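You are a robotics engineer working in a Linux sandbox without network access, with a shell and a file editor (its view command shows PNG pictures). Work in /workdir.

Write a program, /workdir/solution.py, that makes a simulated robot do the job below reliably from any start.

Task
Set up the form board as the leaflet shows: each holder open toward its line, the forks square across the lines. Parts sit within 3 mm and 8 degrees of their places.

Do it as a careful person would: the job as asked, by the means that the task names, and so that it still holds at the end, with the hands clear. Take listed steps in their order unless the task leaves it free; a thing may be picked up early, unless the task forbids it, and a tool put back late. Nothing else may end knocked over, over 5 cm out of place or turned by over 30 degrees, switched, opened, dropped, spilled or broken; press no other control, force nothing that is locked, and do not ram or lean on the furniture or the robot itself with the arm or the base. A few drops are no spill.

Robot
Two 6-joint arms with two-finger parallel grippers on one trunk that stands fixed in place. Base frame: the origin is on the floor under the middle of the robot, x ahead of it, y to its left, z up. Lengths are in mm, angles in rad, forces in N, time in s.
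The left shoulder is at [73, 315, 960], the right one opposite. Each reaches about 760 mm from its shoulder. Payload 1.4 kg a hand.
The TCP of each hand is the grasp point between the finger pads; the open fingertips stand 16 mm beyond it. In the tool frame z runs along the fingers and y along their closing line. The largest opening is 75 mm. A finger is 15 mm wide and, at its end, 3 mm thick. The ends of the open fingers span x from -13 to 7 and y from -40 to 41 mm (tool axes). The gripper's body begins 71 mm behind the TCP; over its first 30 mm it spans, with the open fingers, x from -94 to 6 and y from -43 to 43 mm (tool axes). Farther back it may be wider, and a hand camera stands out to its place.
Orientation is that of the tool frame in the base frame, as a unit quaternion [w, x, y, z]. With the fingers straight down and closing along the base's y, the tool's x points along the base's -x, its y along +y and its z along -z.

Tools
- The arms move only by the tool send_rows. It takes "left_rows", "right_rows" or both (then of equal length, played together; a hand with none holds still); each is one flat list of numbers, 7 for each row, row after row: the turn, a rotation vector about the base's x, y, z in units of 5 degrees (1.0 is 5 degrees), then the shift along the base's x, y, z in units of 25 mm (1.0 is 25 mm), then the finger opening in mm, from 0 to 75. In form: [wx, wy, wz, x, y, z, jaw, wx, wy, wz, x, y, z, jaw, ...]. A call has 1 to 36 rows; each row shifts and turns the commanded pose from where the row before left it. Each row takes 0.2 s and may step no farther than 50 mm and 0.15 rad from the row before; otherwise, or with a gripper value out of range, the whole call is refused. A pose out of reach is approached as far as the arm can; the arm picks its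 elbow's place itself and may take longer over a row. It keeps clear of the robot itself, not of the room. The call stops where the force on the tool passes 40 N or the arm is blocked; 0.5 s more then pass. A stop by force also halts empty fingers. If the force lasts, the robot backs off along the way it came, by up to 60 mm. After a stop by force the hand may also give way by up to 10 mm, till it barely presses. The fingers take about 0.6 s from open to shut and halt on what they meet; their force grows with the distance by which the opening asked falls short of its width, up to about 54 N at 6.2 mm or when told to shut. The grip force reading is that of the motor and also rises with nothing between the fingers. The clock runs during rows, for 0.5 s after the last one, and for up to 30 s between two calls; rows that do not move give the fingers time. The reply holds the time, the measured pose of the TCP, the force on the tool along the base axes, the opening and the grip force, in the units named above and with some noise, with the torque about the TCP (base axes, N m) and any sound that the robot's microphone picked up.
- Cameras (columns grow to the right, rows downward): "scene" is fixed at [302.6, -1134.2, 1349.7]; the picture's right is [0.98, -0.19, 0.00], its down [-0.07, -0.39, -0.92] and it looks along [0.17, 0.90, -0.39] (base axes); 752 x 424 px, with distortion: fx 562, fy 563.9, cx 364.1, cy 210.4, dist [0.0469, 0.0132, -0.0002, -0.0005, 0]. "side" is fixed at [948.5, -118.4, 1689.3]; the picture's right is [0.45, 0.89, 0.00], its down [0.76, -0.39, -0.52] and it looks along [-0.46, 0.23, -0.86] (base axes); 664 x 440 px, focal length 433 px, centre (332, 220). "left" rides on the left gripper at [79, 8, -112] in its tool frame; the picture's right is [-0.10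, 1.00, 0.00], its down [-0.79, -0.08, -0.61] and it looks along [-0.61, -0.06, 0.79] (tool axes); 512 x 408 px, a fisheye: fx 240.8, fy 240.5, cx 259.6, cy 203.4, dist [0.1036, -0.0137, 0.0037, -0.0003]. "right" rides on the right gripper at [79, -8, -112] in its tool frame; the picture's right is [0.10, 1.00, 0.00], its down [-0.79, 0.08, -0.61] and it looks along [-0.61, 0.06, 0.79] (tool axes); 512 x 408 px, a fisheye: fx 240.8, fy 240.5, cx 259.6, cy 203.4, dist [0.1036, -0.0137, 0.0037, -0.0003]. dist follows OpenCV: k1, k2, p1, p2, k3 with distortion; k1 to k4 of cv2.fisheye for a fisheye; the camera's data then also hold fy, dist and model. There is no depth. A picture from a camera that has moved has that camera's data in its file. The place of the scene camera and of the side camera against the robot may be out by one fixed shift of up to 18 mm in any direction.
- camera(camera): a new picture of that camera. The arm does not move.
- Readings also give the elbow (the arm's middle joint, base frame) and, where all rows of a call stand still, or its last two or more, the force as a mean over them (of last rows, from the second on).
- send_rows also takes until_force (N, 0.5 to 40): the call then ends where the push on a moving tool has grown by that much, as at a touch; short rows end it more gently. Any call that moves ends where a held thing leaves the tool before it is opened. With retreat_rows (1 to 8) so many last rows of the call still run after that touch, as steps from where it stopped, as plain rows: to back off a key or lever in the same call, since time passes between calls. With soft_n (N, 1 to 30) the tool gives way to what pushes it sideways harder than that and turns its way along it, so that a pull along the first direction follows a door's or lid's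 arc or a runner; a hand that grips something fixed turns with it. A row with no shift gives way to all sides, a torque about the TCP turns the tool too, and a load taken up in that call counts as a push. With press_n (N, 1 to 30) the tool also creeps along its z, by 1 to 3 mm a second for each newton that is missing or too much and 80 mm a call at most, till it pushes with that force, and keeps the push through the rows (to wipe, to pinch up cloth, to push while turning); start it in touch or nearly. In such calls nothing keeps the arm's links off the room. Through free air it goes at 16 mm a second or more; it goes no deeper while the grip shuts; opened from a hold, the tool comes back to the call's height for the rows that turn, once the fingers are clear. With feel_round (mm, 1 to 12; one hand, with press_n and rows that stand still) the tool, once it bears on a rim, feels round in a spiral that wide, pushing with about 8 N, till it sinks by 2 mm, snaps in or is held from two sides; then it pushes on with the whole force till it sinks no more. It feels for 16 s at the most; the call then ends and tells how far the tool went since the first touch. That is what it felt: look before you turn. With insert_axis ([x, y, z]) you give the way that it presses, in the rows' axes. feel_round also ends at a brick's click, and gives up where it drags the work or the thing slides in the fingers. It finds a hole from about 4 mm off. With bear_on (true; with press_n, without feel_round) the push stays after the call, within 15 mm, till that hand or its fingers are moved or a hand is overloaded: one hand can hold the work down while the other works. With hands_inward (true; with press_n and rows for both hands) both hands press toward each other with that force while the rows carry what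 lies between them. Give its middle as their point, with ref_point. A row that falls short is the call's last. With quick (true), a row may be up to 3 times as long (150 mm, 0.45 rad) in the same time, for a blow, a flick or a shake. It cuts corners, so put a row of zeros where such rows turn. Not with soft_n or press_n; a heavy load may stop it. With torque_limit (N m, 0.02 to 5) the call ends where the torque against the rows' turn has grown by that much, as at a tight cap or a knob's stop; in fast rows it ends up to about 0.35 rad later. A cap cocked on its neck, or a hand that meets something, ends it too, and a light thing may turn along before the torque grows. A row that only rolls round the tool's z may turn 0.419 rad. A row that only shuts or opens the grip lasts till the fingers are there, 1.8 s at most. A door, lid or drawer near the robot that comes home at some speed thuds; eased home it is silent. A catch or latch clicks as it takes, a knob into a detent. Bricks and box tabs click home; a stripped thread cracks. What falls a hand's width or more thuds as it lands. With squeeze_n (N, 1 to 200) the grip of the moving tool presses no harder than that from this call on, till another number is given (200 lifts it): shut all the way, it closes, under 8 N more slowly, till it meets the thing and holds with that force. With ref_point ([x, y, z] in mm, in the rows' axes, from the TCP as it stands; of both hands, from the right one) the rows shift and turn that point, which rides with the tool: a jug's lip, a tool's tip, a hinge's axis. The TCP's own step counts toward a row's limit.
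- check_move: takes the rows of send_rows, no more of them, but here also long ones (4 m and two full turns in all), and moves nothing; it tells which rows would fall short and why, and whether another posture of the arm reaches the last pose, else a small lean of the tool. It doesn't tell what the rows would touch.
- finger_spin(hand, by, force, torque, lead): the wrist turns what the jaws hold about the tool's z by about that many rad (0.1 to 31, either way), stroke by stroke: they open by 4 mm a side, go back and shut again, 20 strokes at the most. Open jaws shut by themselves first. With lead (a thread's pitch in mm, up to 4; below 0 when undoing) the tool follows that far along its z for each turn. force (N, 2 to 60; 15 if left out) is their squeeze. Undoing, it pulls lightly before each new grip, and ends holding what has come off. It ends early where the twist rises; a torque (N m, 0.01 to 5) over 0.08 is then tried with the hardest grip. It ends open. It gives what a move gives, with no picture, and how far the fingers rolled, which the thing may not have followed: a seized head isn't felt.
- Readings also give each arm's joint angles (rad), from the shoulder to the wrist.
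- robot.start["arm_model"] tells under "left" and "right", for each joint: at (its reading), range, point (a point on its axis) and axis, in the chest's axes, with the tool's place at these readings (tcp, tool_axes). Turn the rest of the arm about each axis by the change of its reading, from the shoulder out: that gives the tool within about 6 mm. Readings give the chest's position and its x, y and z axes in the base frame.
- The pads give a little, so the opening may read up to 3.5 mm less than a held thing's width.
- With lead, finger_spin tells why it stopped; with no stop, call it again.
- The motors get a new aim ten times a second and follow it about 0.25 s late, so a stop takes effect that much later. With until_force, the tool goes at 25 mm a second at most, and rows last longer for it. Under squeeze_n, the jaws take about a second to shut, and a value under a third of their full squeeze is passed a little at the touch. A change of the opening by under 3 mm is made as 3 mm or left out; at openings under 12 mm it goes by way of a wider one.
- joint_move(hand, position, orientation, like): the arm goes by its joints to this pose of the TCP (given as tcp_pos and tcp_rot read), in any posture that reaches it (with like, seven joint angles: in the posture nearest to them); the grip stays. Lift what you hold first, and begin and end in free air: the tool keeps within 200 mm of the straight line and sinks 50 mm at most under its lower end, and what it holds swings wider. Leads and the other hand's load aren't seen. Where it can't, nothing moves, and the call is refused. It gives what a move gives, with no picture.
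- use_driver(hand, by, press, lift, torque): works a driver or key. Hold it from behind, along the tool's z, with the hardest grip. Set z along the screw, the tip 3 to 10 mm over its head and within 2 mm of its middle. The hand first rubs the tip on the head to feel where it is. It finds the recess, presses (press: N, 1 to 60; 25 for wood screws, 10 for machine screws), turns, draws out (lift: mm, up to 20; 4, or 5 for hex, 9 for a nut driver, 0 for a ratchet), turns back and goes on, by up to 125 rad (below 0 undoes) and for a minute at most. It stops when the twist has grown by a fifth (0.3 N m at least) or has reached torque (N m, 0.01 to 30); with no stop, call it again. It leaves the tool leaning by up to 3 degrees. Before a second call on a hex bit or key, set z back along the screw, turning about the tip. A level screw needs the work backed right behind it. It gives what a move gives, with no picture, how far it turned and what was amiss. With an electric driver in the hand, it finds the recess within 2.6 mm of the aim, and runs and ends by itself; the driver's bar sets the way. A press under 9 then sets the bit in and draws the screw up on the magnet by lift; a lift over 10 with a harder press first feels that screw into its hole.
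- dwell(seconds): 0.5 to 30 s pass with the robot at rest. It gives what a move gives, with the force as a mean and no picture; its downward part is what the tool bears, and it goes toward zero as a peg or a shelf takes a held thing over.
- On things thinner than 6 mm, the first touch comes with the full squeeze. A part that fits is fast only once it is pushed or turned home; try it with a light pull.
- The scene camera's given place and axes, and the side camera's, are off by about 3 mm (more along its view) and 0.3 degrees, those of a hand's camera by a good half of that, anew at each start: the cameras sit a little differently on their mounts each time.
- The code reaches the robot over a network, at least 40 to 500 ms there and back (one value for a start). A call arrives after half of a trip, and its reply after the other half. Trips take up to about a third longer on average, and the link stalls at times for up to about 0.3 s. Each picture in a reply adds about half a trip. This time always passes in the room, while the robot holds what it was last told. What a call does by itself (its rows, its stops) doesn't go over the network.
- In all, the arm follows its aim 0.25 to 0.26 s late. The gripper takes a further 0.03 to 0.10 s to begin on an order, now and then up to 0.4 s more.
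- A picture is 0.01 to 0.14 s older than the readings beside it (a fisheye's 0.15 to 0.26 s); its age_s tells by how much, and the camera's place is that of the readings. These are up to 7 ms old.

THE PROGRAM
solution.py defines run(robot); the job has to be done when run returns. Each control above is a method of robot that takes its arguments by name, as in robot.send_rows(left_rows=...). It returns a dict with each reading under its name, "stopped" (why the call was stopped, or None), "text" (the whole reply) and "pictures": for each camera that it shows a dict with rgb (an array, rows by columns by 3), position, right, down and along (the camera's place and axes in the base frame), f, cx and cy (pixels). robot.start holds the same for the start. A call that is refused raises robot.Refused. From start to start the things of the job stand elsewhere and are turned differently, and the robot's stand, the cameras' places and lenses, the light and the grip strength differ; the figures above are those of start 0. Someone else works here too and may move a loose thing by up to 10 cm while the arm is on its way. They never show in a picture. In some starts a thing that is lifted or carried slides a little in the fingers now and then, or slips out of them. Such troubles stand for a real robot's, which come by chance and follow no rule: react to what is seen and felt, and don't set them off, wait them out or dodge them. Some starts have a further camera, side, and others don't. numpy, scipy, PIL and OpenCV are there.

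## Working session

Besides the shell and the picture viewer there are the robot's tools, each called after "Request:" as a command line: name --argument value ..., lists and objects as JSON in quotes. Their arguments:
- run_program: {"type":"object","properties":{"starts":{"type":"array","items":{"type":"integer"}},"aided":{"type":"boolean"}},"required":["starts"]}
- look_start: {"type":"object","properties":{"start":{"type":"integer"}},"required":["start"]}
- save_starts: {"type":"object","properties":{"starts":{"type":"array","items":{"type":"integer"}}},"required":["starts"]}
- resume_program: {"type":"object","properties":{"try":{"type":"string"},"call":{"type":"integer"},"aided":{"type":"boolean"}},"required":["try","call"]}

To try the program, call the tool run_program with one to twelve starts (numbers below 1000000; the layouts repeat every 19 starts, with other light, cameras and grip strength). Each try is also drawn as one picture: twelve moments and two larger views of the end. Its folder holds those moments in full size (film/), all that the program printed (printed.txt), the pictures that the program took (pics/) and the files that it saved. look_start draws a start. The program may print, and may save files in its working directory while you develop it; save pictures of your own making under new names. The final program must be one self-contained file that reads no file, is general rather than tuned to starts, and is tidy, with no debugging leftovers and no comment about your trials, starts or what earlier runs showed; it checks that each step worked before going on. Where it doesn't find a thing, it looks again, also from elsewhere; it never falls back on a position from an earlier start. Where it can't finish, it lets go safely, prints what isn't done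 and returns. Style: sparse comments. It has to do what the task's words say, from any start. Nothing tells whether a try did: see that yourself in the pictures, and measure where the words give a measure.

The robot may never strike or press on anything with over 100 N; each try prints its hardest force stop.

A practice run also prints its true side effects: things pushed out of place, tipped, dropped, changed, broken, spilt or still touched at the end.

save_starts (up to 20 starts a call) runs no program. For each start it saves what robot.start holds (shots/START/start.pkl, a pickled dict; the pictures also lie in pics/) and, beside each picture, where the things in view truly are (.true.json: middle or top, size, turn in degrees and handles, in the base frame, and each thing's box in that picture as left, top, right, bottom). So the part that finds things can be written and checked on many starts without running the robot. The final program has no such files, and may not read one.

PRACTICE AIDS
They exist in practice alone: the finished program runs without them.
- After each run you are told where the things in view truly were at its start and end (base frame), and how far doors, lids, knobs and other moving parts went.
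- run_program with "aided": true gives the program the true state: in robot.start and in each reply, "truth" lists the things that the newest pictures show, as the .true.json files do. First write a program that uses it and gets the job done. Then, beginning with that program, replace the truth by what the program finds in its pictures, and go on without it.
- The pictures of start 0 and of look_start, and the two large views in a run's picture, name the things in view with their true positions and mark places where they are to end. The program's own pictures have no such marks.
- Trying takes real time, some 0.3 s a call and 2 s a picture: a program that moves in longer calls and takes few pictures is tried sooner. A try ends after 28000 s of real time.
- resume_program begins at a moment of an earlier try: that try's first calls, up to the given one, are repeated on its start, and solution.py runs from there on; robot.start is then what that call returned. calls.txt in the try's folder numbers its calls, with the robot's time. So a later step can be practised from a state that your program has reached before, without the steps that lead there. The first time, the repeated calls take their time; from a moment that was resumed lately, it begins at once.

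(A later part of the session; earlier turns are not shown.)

View /workdir/v/s.png

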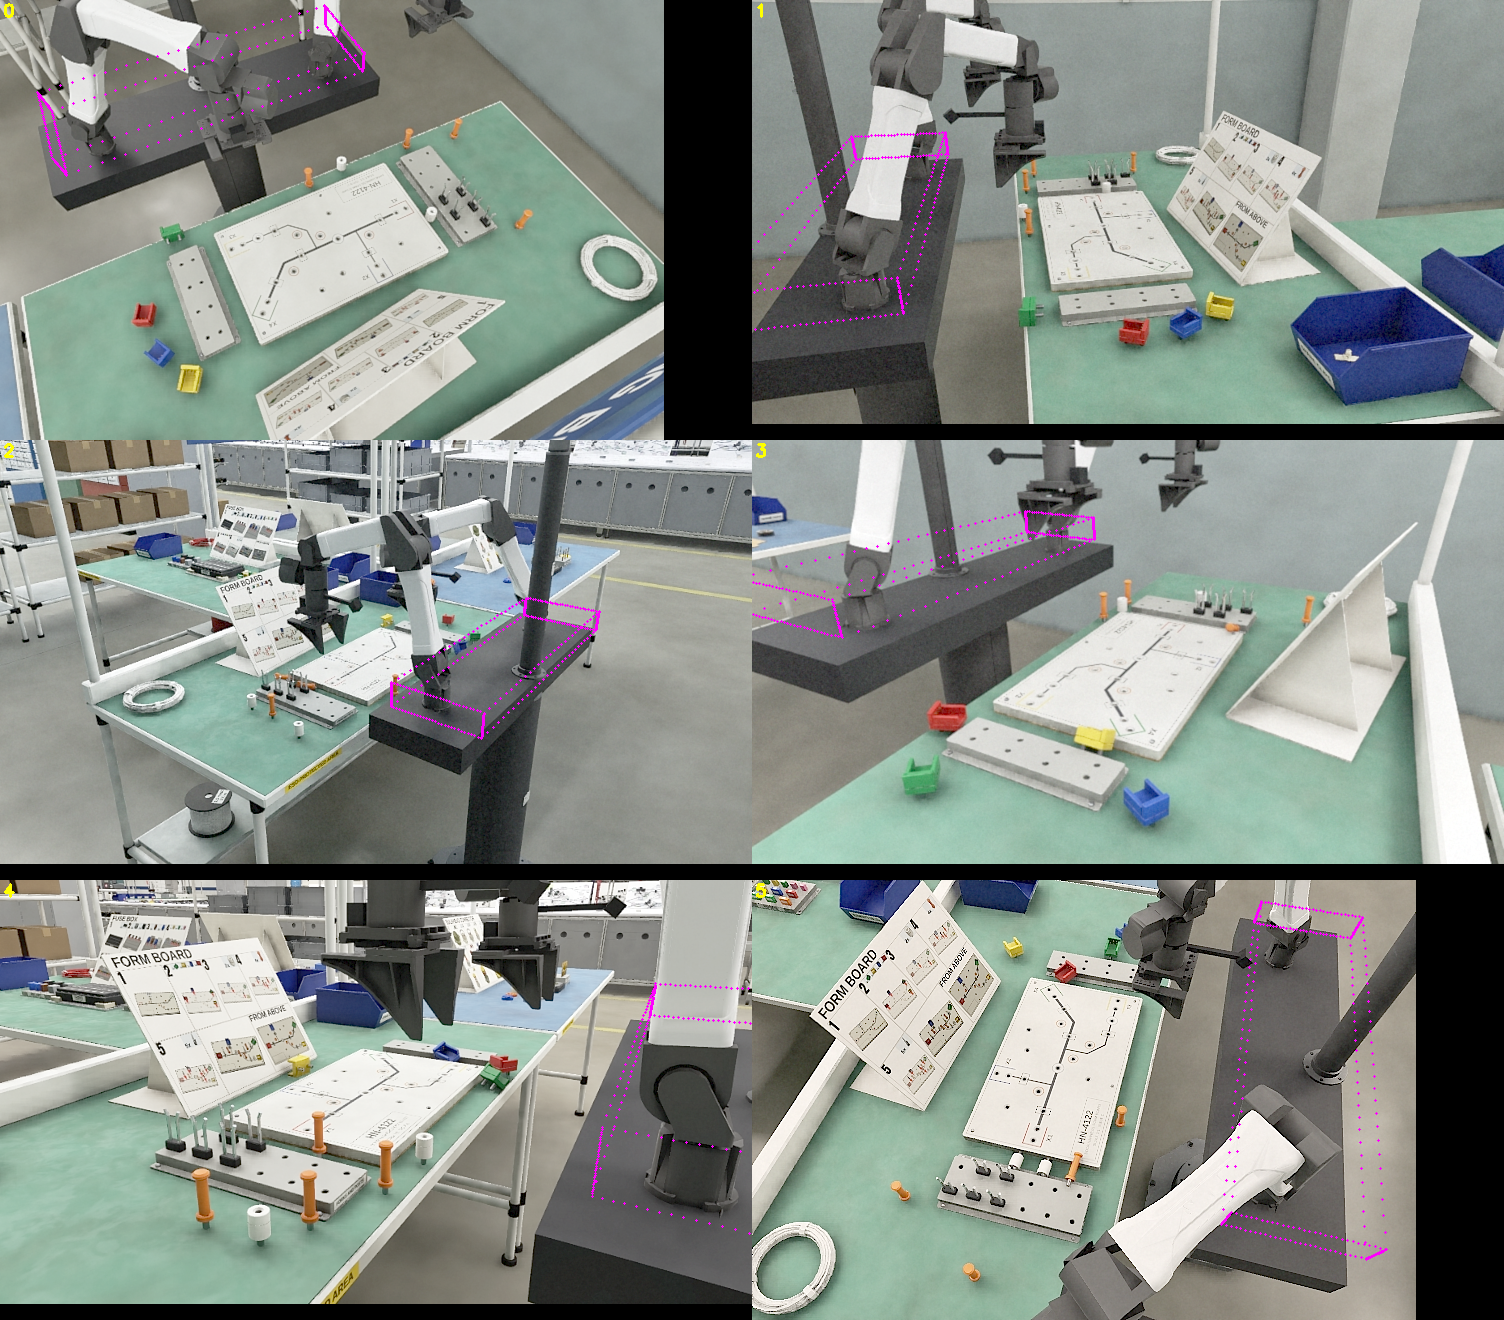

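View /workdir/v/t.png

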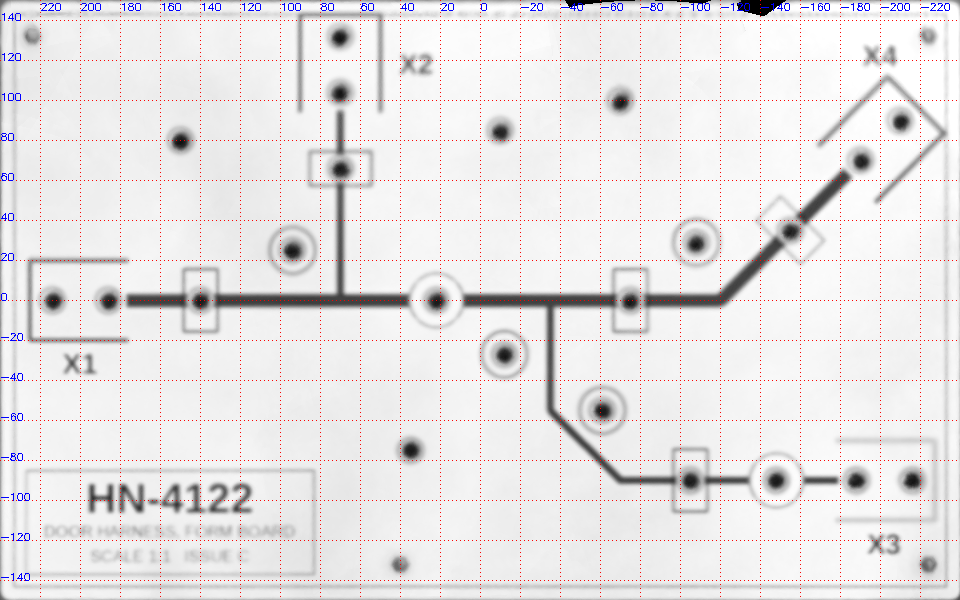

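```bash
cd /workdir && wc -l src/*.py dev/*.py && cat src/10_base.py src/20_station.py
```

```text
   233 src/10_base.py
    91 src/20_station.py
    66 src/25_parts.py
   179 src/30_view.py
   221 src/40_arm.py
    47 dev/board.py
    16 dev/cal1.py
    30 dev/cal2.py
    48 dev/col.py
    31 dev/e1.py
    60 dev/e2.py
    49 dev/geo.py
    39 dev/harness.py
    99 dev/kin.py
    22 dev/mos0.py
    14 dev/ortho.py
    16 dev/rect.py
    14 dev/sheet.py
   829 dev/sol.py
    11 dev/t1.py
    31 dev/t2.py
    43 dev/views.py
     6 dev/z1.py
    19 dev/z2.py
    13 dev/z3.py
    10 dev/z4.py
    14 dev/z5.py
    21 dev/z6.py
  2272 total
"""Sets up the form board: holders, clip nests, guide posts and forks, in the leaflet's order.

All places are in the board's frame (origin in the middle of its top, x away from the robot,
y to the left). Every hand picture is registered on the board's drawing, which also calibrates
the arms. Parts are found by fitting their models to the pictures.
"""
import collections
import functools
import itertools

import cv2
import numpy as np
from scipy import ndimage
from scipy.optimize import least_squares
from scipy.spatial import ConvexHull, cKDTree
from scipy.spatial.transform import Rotation

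PI = np.pi
UP = np.array([0.0, 0.0, 1.0])
rad = np.radians


# ---------------------------------------------------------------- poses

def unit(v):
    v = np.asarray(v, float)
    return v / np.maximum(np.linalg.norm(v, axis=-1, keepdims=True), 1e-12)


def norm(v):
    return np.linalg.norm(v, axis=-1)


def rot(v):
    v = np.asarray(v, float)
    if v.ndim == 1:
        return cv2.Rodrigues(v)[0]
    return Rotation.from_rotvec(np.nan_to_num(v.reshape(-1, 3))).as_matrix().reshape(v.shape + (3,))


def rotvec(R):
    return Rotation.from_matrix(R.reshape(-1, 3, 3)).as_rotvec().reshape(R.shape[:-1])


def pose(R=np.eye(3), p=(0, 0, 0)):
    R, p = np.asarray(R, float), np.asarray(p, float)
    T = np.zeros(np.broadcast_shapes(R.shape[:-2], p.shape[:-1]) + (4, 4))
    T[..., :3, :3], T[..., :3, 3], T[..., 3, 3] = R, p, 1
    return T


def shift(p):
    return pose(p=p)


def turn(v):
    return pose(rot(v))


def twist(x):
    x = np.asarray(x, float)
    return pose(rot(x[..., :3]), x[..., 3:6])


def untwist(T):
    return np.concatenate([rotvec(T[..., :3, :3]), T[..., :3, 3]], -1)


def inv(T):
    R = np.swapaxes(T[..., :3, :3], -1, -2)
    return pose(R, -(R @ T[..., :3, 3:])[..., 0])


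def carry(T, P):
    P = np.asarray(P, float)
    if T.ndim == 2:
        return P @ T[:3, :3].T + T[:3, 3]
    if P.ndim == 1:
        return T[..., :3, :3] @ P + T[..., :3, 3]
    return P @ np.swapaxes(T[..., :3, :3], -1, -2) + T[..., None, :3, 3]


def angle(a, b):
    return np.arccos(np.clip((unit(a) * unit(b)).sum(-1), -1, 1))


def align(a, b):
    """The shortest turn that takes direction a to direction b."""
    axis = np.cross(a, b)
    if norm(axis) < 1e-9:
        axis = np.cross(a, [0.6, 0.8, 0.013])
    return rot(unit(axis) * angle(a, b))


def blend(A, B, t):
    return pose(rot(rotvec(B[:3, :3] @ A[:3, :3].T) * t) @ A[:3, :3], A[:3, 3] * (1 - t) + B[:3, 3] * t)


# ---------------------------------------------------------------- arm kinematics (base frame)

SIDE = {"left": 1, "right": -1}
Q_LOW = np.array([-2.583, -1.536, 0.035, -1.536, 0.035, -2.059])
Q_HIGH = np.array([3.019, 2.059, 3.054, 1.536, 3.107, 2.059])
Q_SQUARE = np.array([0, 0, PI / 2, PI / 2, PI / 2, 0])
JOINT_AT = np.array([[0, 0, 0], [20, 0, 0], [20, 0, 264], [265, 0, 324], [265, 0, 250], [265, 0, 250.0]])
FINGERS_DOWN = np.diag([-1.0, 1, -1])
UPPER_ARM, FOREARM, FOREARM_BEND = 264.0, np.hypot(245, 60), np.arctan2(60, 245)
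LINK_MASS = np.array([1.5, 1.0, 0.47, 0.4, 0.7])
WRIST_LINK, WRIST_IN_TOOL = 74.0, np.array([-44, 0, -166.3])


def forward(side, q):
    """Tool pose, joint points and joint axes, from the arm's root."""
    q = np.asarray(q, float)
    axes = np.array([[0, 0, -side], [0, 1, 0], [0, 1, 0], [0, 1, 0], [side, 0, 0], [0, 0, side]], float)
    T = np.broadcast_to(np.eye(4), q.shape[:-1] + (4, 4))
    points, directions = [], []
    for i in range(6):
        points.append(carry(T, JOINT_AT[i]))
        directions.append(T[..., :3, :3] @ axes[i])
        R = rot((q[..., i, None] - Q_SQUARE[i]) * axes[i])
        T = T @ pose(R, JOINT_AT[i] - R @ JOINT_AT[i])
    tool = T @ pose(FINGERS_DOWN, JOINT_AT[5] - FINGERS_DOWN @ WRIST_IN_TOOL)
    return tool, np.stack(points, -2), np.stack(directions, -2)


def inverse(side, T):
    """Joint angles for tool poses given from the arm's root; NaN where out of reach."""
    W = carry(T, WRIST_IN_TOOL)
    yaw = np.arctan2(W[..., 1], W[..., 0])
    M = rot(-yaw[..., None] * UP) @ T[..., :3, :3] @ FINGERS_DOWN
    pitch = np.arctan2(M[..., 0, 2], M[..., 2, 2])
    lean = -np.arcsin(np.clip(M[..., 1, 2], -1, 1))
    roll = np.arctan2(M[..., 1, 0], M[..., 1, 1])
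    x = np.hypot(W[..., 0], W[..., 1]) - JOINT_AT[1, 0] + WRIST_LINK * np.sin(pitch)
    z = W[..., 2] + WRIST_LINK * np.cos(pitch)
    c = (x * x + z * z - UPPER_ARM ** 2 - FOREARM ** 2) / (2 * UPPER_ARM * FOREARM)
    bend = np.arccos(np.where(np.abs(c) <= 1, c, np.nan))
    q2 = np.arctan2(x, z) - np.arctan2(FOREARM * np.sin(bend), UPPER_ARM + FOREARM * np.cos(bend))
    q3 = bend + FOREARM_BEND
    return np.stack([-side * yaw, q2, q3, pitch + PI - q2 - q3, PI / 2 + side * lean, side * roll], -1)


def gravity_torque(side, q):
    tool, points, axes = forward(side, q)
    centres = np.concatenate([(points[..., 1:5, :] + points[..., 2:, :]) / 2, carry(tool, (-40, 0, -95))[..., None, :]], -2)
    moments = np.cross(centres[..., None, :, :] - points[..., None, :], -9.81e-3 * UP)
    return ((moments * axes[..., None, :]).sum(-1) * LINK_MASS * (np.arange(6)[:, None] <= np.arange(1, 6))).sum(-1)


def joint_room(q):
    """How far the joints are from their ends and the elbow from straight."""
    room = np.minimum(q - Q_LOW, Q_HIGH - q).min(-1)
    return np.nan_to_num(np.minimum(room, (q[..., 2] - FOREARM_BEND - 0.1) / 2), nan=-1.0)


# ---------------------------------------------------------------- convex models

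class Solid:
    def __init__(self, vertices, tag="body"):
        self.tag = tag
        self.vertices = np.asarray(vertices, float)
        hull = ConvexHull(self.vertices)
        _, first, face = np.unique(np.round(hull.equations, 4) + 0.0, axis=0, return_index=True, return_inverse=True)
        face = face.ravel()
        self.normals, self.offsets = hull.equations[first, :3], hull.equations[first, 3]
        self.triangles = self.vertices[hull.simplices]
        self.edges = []
        for i, (corners, beside) in enumerate(zip(hull.simplices, hull.neighbors)):
            for k, j in enumerate(beside):
                if i < j and face[i] != face[j]:
                    a, b = self.vertices[np.delete(corners, k)]
                    self.edges.append((a, b, self.normals[face[i]], self.normals[face[j]]))

    def distance(self, P):
        return (P @ self.normals.T + self.offsets).max(-1)

    def hit(self, origin, rays):
        """Distance along each ray to the solid (inf if it misses) and the face met."""
        slope = rays @ self.normals.T
        with np.errstate(divide="ignore", invalid="ignore"):
            t = -(origin @ self.normals.T + self.offsets) / slope
        enter = np.where(slope < 0, t, -np.inf)
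        near = enter.max(-1)
        far = np.where(slope >= 0, t, np.inf).min(-1)
        return np.where((near < far) & (near > 0), near, np.inf), enter.argmax(-1)

    def moved(self, T):
        return Solid(carry(T, self.vertices), self.tag)


def box(x0, x1, y0, y1, z0, z1, tag="body"):
    return Solid(list(itertools.product((x0, x1), (y0, y1), (z0, z1))), tag)


def lathe(profile, at=(0, 0), tag="body", sides=20):
    a = np.arange(sides) * 2 * PI / sides
    grow = 2 / (1 + np.cos(PI / sides))
    return Solid([(at[0] + grow * r * np.cos(t), at[1] + grow * r * np.sin(t), z) for r, z in profile for t in a], tag)


def rod(a, b, radius, tag="body", sides=6):
    a, b = np.asarray(a, float), np.asarray(b, float)
    return lathe([(radius, 0), (radius, norm(b - a))], tag=tag, sides=sides).moved(pose(align(UP, b - a), a))


def distance(solids, P):
    return np.min([s.distance(P) for s in solids], axis=0)


def depth(solids, origin, rays):
    return np.min([s.hit(origin, rays)[0] for s in solids], axis=0)


def surface_points(solids, step):
    """Points spread over the outside of the solids, corners and edges first."""
    found = [s.vertices for s in solids]
    for s in solids:
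        found += [np.linspace(a, b, int(norm(b - a) / step) + 2) for a, b, _, _ in s.edges]
    for s in solids:
        for a, b, c in s.triangles:
            n = int(2 * max(norm(b - a), norm(c - a), norm(c - b)) / step) + 1
            i, j = np.triu_indices(n + 1)
            found.append(a + np.outer(i, b - a) / n + np.outer(j - i, c - a) / n)
    P = np.vstack(found)
    P = P[distance(solids, P) > -0.3]
    tree, free, keep = cKDTree(P), np.ones(len(P), bool), []
    for i in range(len(P)):
        if free[i]:
            keep.append(i)
            free[tree.query_ball_point(P[i], 0.7 * step)] = False
    return P[keep]


# ---------------------------------------------------------------- the board's drawing and the station

HOLDER_PLACES = {"red": (0, 200, -90), "blue": (118, 70, 180), "yellow": (-90, -202, 90), "green": (80, -200, 135)}
NEST_PLACES = [(0, 22, 0), (-90, -148, 0)]
POST_PLACES = [(25, 94, 0), (-27, -12, 0), (-55, -61, 0), (29, -108, 0)]
FORK_PLACES = [(0, 140, 0), (66, 70, 90), (0, -75, 0), (35, -155, 45), (-90, -105, 0)]
SPARE_HOLES = [(80, 150), (85, -10), (100, -70), (-75, 35)]
FORK_RACK_HOLES = [(x, y) for x in range(-125, 126, 50) for y in (308, 362)]
HOLDER_RACK_HOLES = [(x, y) for x in (86, 22, -42, -106) for y in (-306, -334)]
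PIN_PITCH, PIN_LENGTH, TABLE = 28.0, 14.0, -20.0


def place_pose(place):
    return pose(rot(UP * rad(place[2])), (place[0], place[1], 0))


HOLDER_HOLES = [tuple(carry(place_pose(p), (s * PIN_PITCH / 2, 0, 0))[:2])
                for p in HOLDER_PLACES.values() for s in (-1, 1)]
BOARD_HOLES = HOLDER_HOLES + [p[:2] for p in NEST_PLACES + POST_PLACES + FORK_PLACES] + SPARE_HOLES
HOLE_MARKS = np.array([(*h, -2.2) for h in BOARD_HOLES] + [(*h, 0) for h in FORK_RACK_HOLES + HOLDER_RACK_HOLES])

BOARD = box(-150, 150, -240, 240, TABLE, 0, "board")
STATION = [BOARD,
           box(-145, 145, 287, 383, TABLE, 0, "rack"), box(-145, 145, 275, 395, TABLE, TABLE + 3, "rack"),
           box(-140, 120, -354, -286, TABLE, 0, "rack"), box(-140, 120, -366, -274, TABLE, TABLE + 3, "rack"),
           box(245, 470, -665, -495, TABLE, 110, "bin"), box(285, 470, 495, 685, TABLE, 15, "coil")]
BENCH = box(-207, 470, -685, 685, TABLE - 30, TABLE, "bench")


def drawn_lines():
    """The printed strokes as (points, width)."""
    def frame(place, corners):
        return carry(place_pose(place), [(x, y, 0) for x, y in corners])[:, :2]

    def ring(place, r):
        return frame(place, [(r * np.cos(a), r * np.sin(a)) for a in np.linspace(0, 2 * PI, 17)])

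    lines = [([(0, 177), (0, 36)], 6), ([(0, 8), (0, -120), (63.7, -183.7)], 6), ([(0, 70), (95, 70)], 3.5),
             ([(0, -35), (-55, -35), (-90, -70), (-90, -134)], 3.5), ([(-90, -162), (-90, -179)], 3.5),
             ([(143, 233), (-143, 233), (-143, -233), (143, -233), (143, 233)], 0.6),
             ([(-85, 227), (-137, 227), (-137, 83), (-85, 83), (-85, 227)], 0.5)]
    lines += [(frame(p, [(24, 20), (-25, 20), (-25, -20), (24, -20)]), 2) for p in HOLDER_PLACES.values()]
    lines += [(frame(p, [(15.5, 8.5), (-15.5, 8.5), (-15.5, -8.5), (15.5, -8.5), (15.5, 8.5)]), 0.8)
              for p in FORK_PLACES]
    return lines + [(ring(p, 11.9), 1.5) for p in POST_PLACES] + [(ring(p, 13.7), 0.8) for p in NEST_PLACES]


def line_marks():
    """Points on the strokes, clear of holes and crossings, with their directions and widths."""
    marks = []
    for k, (points, width) in enumerate(drawn_lines()):
        for a, b in zip(np.array(points[:-1], float), np.array(points[1:], float)):
            n = max(int(norm(b - a) / (4 if width > 1 else 7)), 1)
            ends = 0.5 if n < 3 else 1
            marks += [(*(a + (b - a) * t), *unit(b - a), width, k) for t in np.linspace(ends / n, 1 - ends / n, max(n - 1, 1))]
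    M = np.array(marks)
    gap = norm(M[:, None, :2] - M[None, :, :2]) - M[None, :, 4] / 2
    keep = (np.where(M[:, None, 5] != M[None, :, 5], gap, 99).min(1) > 3.5)
    keep &= norm(M[:, None, :2] - HOLE_MARKS[None, :, :2]).min(1) > 9.5
    M, zero = M[keep], np.zeros((keep.sum(), 1))
    return np.hstack([M[:, :2], zero]), np.hstack([M[:, 2:4], zero]), M[:, 4]


LINE_POINTS, LINE_ALONG, LINE_WIDTH = line_marks()


# ---------------------------------------------------------------- the hand (tool frame)

def finger(sign):
    """One finger with its pad at y = 0, as two convex pieces."""
    tip = [(x, y, 15.5) for x in (6.5, -3) for y in (0, 3)]
    neck = [(6.5, 0.5, -7), (6.5, 6, -7), (-19, 0.5, -7), (-19, 4, -7)]
    root = [(6.5, 2.5, -64), (6.5, 24, -64), (6.5, 24, -48), (-82, 2.5, -64), (-90, 24, -64),
            (-60, 2, -46), (-90, 24, -59)]
    return [Solid(np.array(v) * (1, sign, 1), "finger") for v in (tip + neck, neck + root)]


FINGER = {1: finger(1), -1: finger(-1)}
HAND_BODY = [box(-94, 6, -43, 43, -92, -70, "hand"), box(-88, -70, -12, 12, -112, -92, "hand"),
             lathe([(30, -195), (30, -92)], (-44, 0), "hand", 12)]
SLIDE = {s: box(-8, 6.5, -34, 24, -72, -62, "hand").moved(turn((0, 0, 0)) @ pose(np.diag([1.0, s, 1]))) for s in (1, -1)}


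def hand_depth(origin, rays, jaw):
    """Distance along rays (tool frame) to the hand."""
    d = depth(HAND_BODY, origin, rays)
    for s in (1, -1):
        d = np.minimum(d, depth(FINGER[s] + [SLIDE[s]], origin - (0, s * jaw / 2, 0), rays))
    return d
```

```bash
cd /workdir && cat src/25_parts.py src/30_view.py
```

```text
# ---------------------------------------------------------------- the parts (origin on the board's top, z up)

def sphere_points(n):
    z = 1 - (np.arange(n) + 0.5) * 2 / n
    a = np.arange(n) * PI * (3 - 5 ** 0.5)
    return np.c_[np.sqrt(1 - z * z) * np.cos(a), np.sqrt(1 - z * z) * np.sin(a), z]


SIGHTS = sphere_points(240)
Outline = collections.namedtuple("Outline", "points along rim")


class Model:
    def __init__(self, kind, solids, symmetry=1, pins=((0, 0),), step=2.0):
        self.kind, self.solids, self.symmetry, self.step = kind, solids, symmetry, step
        self.pins = np.array([(x, y, 0.0) for x, y in pins])
        corners = np.vstack([s.vertices for s in solids])
        self.middle = (corners.min(0) + corners.max(0)) / 2
        self.radius = norm(corners - self.middle).max()
        self.hull = corners[ConvexHull(corners).vertices]
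        found = []
        for s in solids:
            others = [o for o in solids if o is not s]
            for a, b, n1, n2 in s.edges:
                n = int(np.ceil(norm(b - a) / step))
                for P in a + np.outer((np.arange(n) + 0.5) / n, b - a):
                    sharp = n1 @ n2 < 0.75
                    probes = P + 0.3 * np.array([n1 - 0.5 * n2, n2 - 0.5 * n1])
                    seam = others and distance(others, probes).min() < 0 < distance(others, P[None] + 0.3 * (n1 + n2))
                    buried = others and distance(others, P[None] + 0.3 * (n1 + n2)) < 0
                    if not seam and not buried:
                        found.append((*P, *unit(b - a), *n1, *n2, sharp, norm(b - a) / n))
        self.edge_table = np.array(found)
        self.templates = {}

    def points(self):
        return surface_points(self.solids, 3.0)

    def outline(self, eye):
        """The edge points seen from eye, their directions, lengths and whether they lie on the rim."""
        E = self.edge_table
        front1, front2 = (((eye - E[:, :3]) * E[:, k:k + 3]).sum(1) > 0 for k in (6, 9))
        rim = front1 != front2
        keep = rim | (front1 & (E[:, 12] > 0))
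        E, rim = E[keep], rim[keep]
        to = E[:, :3] + 0.05 * (E[:, 6:9] + E[:, 9:12]) - eye
        seen = depth(self.solids, eye, unit(to)) > norm(to) - 0.5
        return Outline(E[seen, :3], E[seen, 3:6] * E[seen, 13:], rim[seen])


def pin(x=0):
    return lathe([(2.7, -PIN_LENGTH), (3.7, 1 - PIN_LENGTH), (3.7, 0.3)], (x, 0), "steel", 12)


HOLDER = Model("holder", [box(-22.8, 22.8, -17.8, 17.8, 0.3, 9.2), box(-22.8, -16.1, -17.8, 17.8, 9.2, 29.6),
                          box(-16.1, 22.8, 12.9, 17.8, 9.2, 23.6), box(-16.1, 22.8, -17.8, -12.9, 9.2, 23.6),
                          pin(-14), pin(14)], pins=((-14, 0), (14, 0)))
NEST = Model("nest", [lathe([(12, 0), (12, 29.7)]), pin(), lathe([(3.6, 29.6), (3.6, 29.8)], tag="bore", sides=12)], 0)
POST = Model("post", [lathe([(10, 0), (10, 4.4)]), lathe([(6.5, 4.4), (6.5, 54.3)]),
                      lathe([(9.6, 54.3), (9.6, 57.2)]), pin()], 0)
FORK = Model("fork", [box(-13.2, 13.2, -6.8, 6.8, 0, 12), pin()]
             + [rod((s * x0, 0, z0), (s * x1, 0, z1), 2.4, "steel", 10) for s in (1, -1)
                for x0, z0, x1, z1 in ((8.6, 12, 8.6, 46), (8.6, 46, 12.5, 60.5))], 2)

# ---------------------------------------------------------------- pictures

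def sample(image, uv):
    uv = np.asarray(uv, np.float32)
    flat = uv.reshape(-1, 2)
    if not len(flat):
        return np.zeros(uv.shape[:-1] + image.shape[2:], image.dtype)
    grid = np.resize(flat, (-(-len(flat) // 1024), 1024, 2))
    out = cv2.remap(image, grid, None, cv2.INTER_LINEAR, borderMode=cv2.BORDER_REPLICATE)
    return out.reshape((-1,) + image.shape[2:])[:len(flat)].reshape(uv.shape[:-1] + image.shape[2:])


def peak(score, steps):
    """Place and height of each row's maximum, between the samples."""
    k = np.clip(score.argmax(1), 1, len(steps) - 2)
    rows = np.arange(len(score))
    a, b, c = score[rows, k - 1], score[rows, k], score[rows, k + 1]
    between = np.clip(0.5 * (a - c) / np.minimum(a - 2 * b + c, -1e-9), -1, 1)
    inner = (b >= a) & (b >= c)
    return steps[k] + between * (steps[1] - steps[0]), np.where(inner, b, -np.inf), k


NUDGE = 1e-4
NUDGES = [twist(d * NUDGE) for d in np.eye(6)]
Fix = collections.namedtuple("Fix", "T at A b marks share expected")


class Lens:
    def __init__(self, picture):
        self.focal = np.array([picture["f"], picture.get("fy", picture["f"])])
        self.centre = np.array([picture["cx"], picture["cy"]])
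        self.k = np.asarray(picture["dist"], float)
        self.size = np.array(picture["rgb"].shape[1::-1])
        self.grid = self.rays(np.stack(np.meshgrid(*map(np.arange, self.size)), -1))

    def stretch(self, t):
        t2 = t * t
        return 1 + t2 * (self.k[0] + t2 * (self.k[1] + t2 * (self.k[2] + t2 * self.k[3])))

    def project(self, X):
        r = np.hypot(X[..., 0], X[..., 1]) + 1e-9
        t = np.minimum(np.arctan2(r, X[..., 2]), 1.6)
        return X[..., :2] * (t * self.stretch(t) / r)[..., None] * self.focal + self.centre

    def rays(self, uv):
        xy = (np.asarray(uv, float) - self.centre) / self.focal
        t = d = norm(xy) + 1e-12
        for _ in range(8):
            t = d / self.stretch(t)
        return np.concatenate([xy * (np.sin(t) / d)[..., None], np.cos(t)[..., None]], -1)

    def inside(self, uv, border=3):
        return (((uv >= border) & (uv <= self.size - 1 - border)).all(-1)
                & (norm((uv - self.centre) / self.focal) < 1.16 - border / self.focal[0]))


class View:
    """A hand picture. T is the camera's pose, mount its pose in the tool frame."""

    def __init__(self, picture, lens, mount, T, jaw):
        self.rgb = cv2.GaussianBlur(picture["rgb"].astype(np.float32), (0, 0), 0.6)
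        self.lens, self.mount, self.T, self.jaw = lens, mount, T, jaw
        self.gray = self.rgb.mean(2)
        rays = lens.grid[::2, ::2] @ mount[:3, :3].T
        coarse = np.minimum(hand_depth(mount[:3, 3], rays, jaw), 1e4).astype(np.float32)
        self.hand = cv2.erode(np.repeat(np.repeat(coarse, 2, 0), 2, 1), np.ones((5, 5)))[:lens.size[1], :lens.size[0]]
        self.ink = np.log(self.rgb.min(2) + 8)
        self.white = np.percentile(self.gray, 97)
        self.spots = self.dark_spots()

    @property
    def tool(self):
        return self.T @ inv(self.mount)

    def project(self, P, T=None):
        return self.lens.project(carry(inv(self.T if T is None else T), P))

    def rays(self, uv):
        return self.lens.rays(uv) @ self.T[:3, :3].T

    def hand_at(self, uv):
        at = np.clip(np.rint(uv).astype(int), 0, self.lens.size - 1)
        return self.hand[at[..., 1], at[..., 0]]

    def unhidden(self, P, things=(), T=None):
        """Which points are in the picture and hidden neither by the hand nor by the things."""
        T = self.T if T is None else T
        uv, offset = self.project(P, T), P - T[:3, 3]
        reach, rays = norm(offset), unit(offset)
        seen = self.lens.inside(uv) & (self.hand_at(uv) > reach)
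        for model, at in things:
            to = carry(at, model.middle) - T[:3, 3]
            near = seen & (norm(np.cross(rays, to)) < model.radius + 1)
            if near.any():
                seen[near] = depth(model.solids, carry(inv(at), T[:3, 3]), rays[near] @ at[:3, :3]) > reach[near] - 1
        return seen

    def dark_spots(self):
        """Middles of the round dark spots on a light ground."""
        ground = cv2.morphologyEx(self.gray, cv2.MORPH_CLOSE, cv2.getStructuringElement(cv2.MORPH_ELLIPSE, (27, 27)))
        dark = (ground - self.gray) / (ground + 1) * (ground > 0.45 * np.percentile(ground, 90))
        labels, _ = ndimage.label(dark > 0.45)
        spots = [(-99.0, -99.0)]
        for i, where in enumerate(ndimage.find_objects(labels)):
            m = labels[where] == i + 1
            if 3 <= m.sum() <= 400 and max(m.shape) < 3 * min(m.shape) and m.mean() > 0.5:
                y, x = ndimage.center_of_mass(m * (dark[where] - 0.4))
                spots.append((x + where[1].start, y + where[0].start))
        return np.array(spots)

    def match_marks(self, T, reach, things):
        """Pairs board marks with the picture: points, image normals, targets along them, and spreads."""
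        holes = HOLE_MARKS[self.unhidden(HOLE_MARKS, things, T)]
        holes = holes[(T[2, 3] - holes[:, 2]) / norm(holes - T[:3, 3]) ** 2 > 1 / 900]
        gap, k = cKDTree(self.spots).query(self.project(holes, T))
        expected = 2 * len(holes)
        holes, spots = holes[gap < reach + 0.5], self.spots[k[gap < reach + 0.5]]
        found = [(holes, np.tile(n, (len(holes), 1)), spots @ n, 0.2 + 45 / norm(holes - T[:3, 3]), np.ones(len(holes)))
                 for n in np.eye(2)]

        seen = self.unhidden(LINE_POINTS, things, T)
        P, along, width = LINE_POINTS[seen], LINE_ALONG[seen], LINE_WIDTH[seen]
        uv = self.project(P, T)
        tangent = unit(self.project(P + along, T) - uv)
        n = tangent[:, ::-1] * (1, -1)
        wide = width * np.abs(((self.project(P + np.cross(along, UP), T) - uv) * n).sum(1))
        steps = np.arange(-reach - 0.5, reach + 0.6, 0.5)

        def profile(aside):
            at = uv[:, None] + (steps + aside[:, None])[..., None] * n[:, None]
            return np.mean([sample(self.ink, at + s * tangent[:, None]) for s in (-1.5, 0, 1.5)], 0)

        core = np.maximum(wide / 2 - 1, 0.3)
        a, b = profile(-wide / 2 - 2), profile(wide / 2 + 2)
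        ridge = (a + b - profile(-core) - profile(core)) / 2
        offset, height, k = peak(ridge - 0.6 * np.abs(a - b), steps)
        paper = np.minimum(a, b)[np.arange(len(k)), k] > np.log(0.45 * self.white)
        good = paper & (height > 0.04 + 0.07 * np.minimum(wide, 3)) & (wide > 0.25) & (wide < 16)
        plain = 0.25 * ((wide > 1.2) & (wide < 16))
        found.append((P[good], n[good], ((uv * n).sum(1) + offset)[good], np.where(width[good] > 1, 0.45, 0.7), plain[good]))
        return [np.concatenate(x) for x in zip(*found)], expected + plain.sum()

    def register(self, start, covariance, things=(), T=None, widest=None):
        """Fits the camera's pose to the board's marks, given its expected pose and the covariance of that."""
        T = start if T is None else T
        prior = np.linalg.inv(covariance)
        spread = np.sqrt(np.trace(covariance[:3, :3]) + np.trace(covariance[3:, 3:]) / 200 ** 2) * self.lens.focal[0]
        widest = widest or np.clip(2.5 * spread, 3, 10)
        for reach in [r for r in (10, 7, 4.5, 3) if r <= widest] + [2, 2]:
            (P, n, target, sigma, worth), expected = self.match_marks(T, reach, things)
            for _ in range(4):
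                uv = self.project(P, T)
                miss = target - (uv * n).sum(1)
                J = np.stack([((self.project(P, T @ d) - uv) * n).sum(1) / NUDGE for d in NUDGES], 1)
                w = 1 / sigma / (1 + (miss / (0.3 * reach)) ** 2)
                A, b, at = J * w[:, None], miss * w, T
                T = T @ twist(np.linalg.solve(A.T @ A + prior, A.T @ b - prior @ untwist(inv(start) @ T)))
        marks = float(worth @ np.exp(-(miss / 1.2) ** 2))
        reduced = np.linalg.qr(np.vstack([np.c_[A, b], np.zeros((7, 7))]), mode="r")[:6]
        return Fix(T, at, reduced[:, :6], reduced[:, 6], marks, marks / max(expected, 1), expected)

    def board_guesses(self, T, count=8):
        """Camera poses that lay the board's holes on the dark spots; only T's height and tilt need be near."""
        votes = []
        yaws = rot(UP * rad(np.arange(-30, 31, 3.0))[:, None])
        holes = HOLE_MARKS @ np.swapaxes(yaws, 1, 2)
        for ax, ay in itertools.product(rad(np.arange(-8, 9, 2.0)), repeat=2):
            R = rot((ax, ay, 0)) @ T[:3, :3]
            rays = self.lens.rays(self.spots[1:]) @ R.T
            rays = rays[rays[:, 2] < -0.4]
            centres = (rays * T[2, 3] / -rays[:, 2:])[None, :, None, :2] - holes[:, None, :, :2]
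            for yaw, found in zip(yaws, centres):
                cell = np.clip(found.reshape(-1, 2) / 6 + 100, 0, 199).astype(int)
                grid = np.bincount(cell @ (200, 1), minlength=200 ** 2).reshape(200, 200).astype(np.float32)
                grid = cv2.GaussianBlur(grid[1:-1, 1:-1], (3, 3), 1.0)
                best = (np.array(np.unravel_index(grid.argmax(), grid.shape)) - 98.5) * 6
                votes.append((grid.max(), inv(pose(yaw, (*best, 0))) @ pose(R, (0, 0, T[2, 3]))))
        return [v[1] for v in sorted(votes, key=lambda v: -v[0])[:count]]
```

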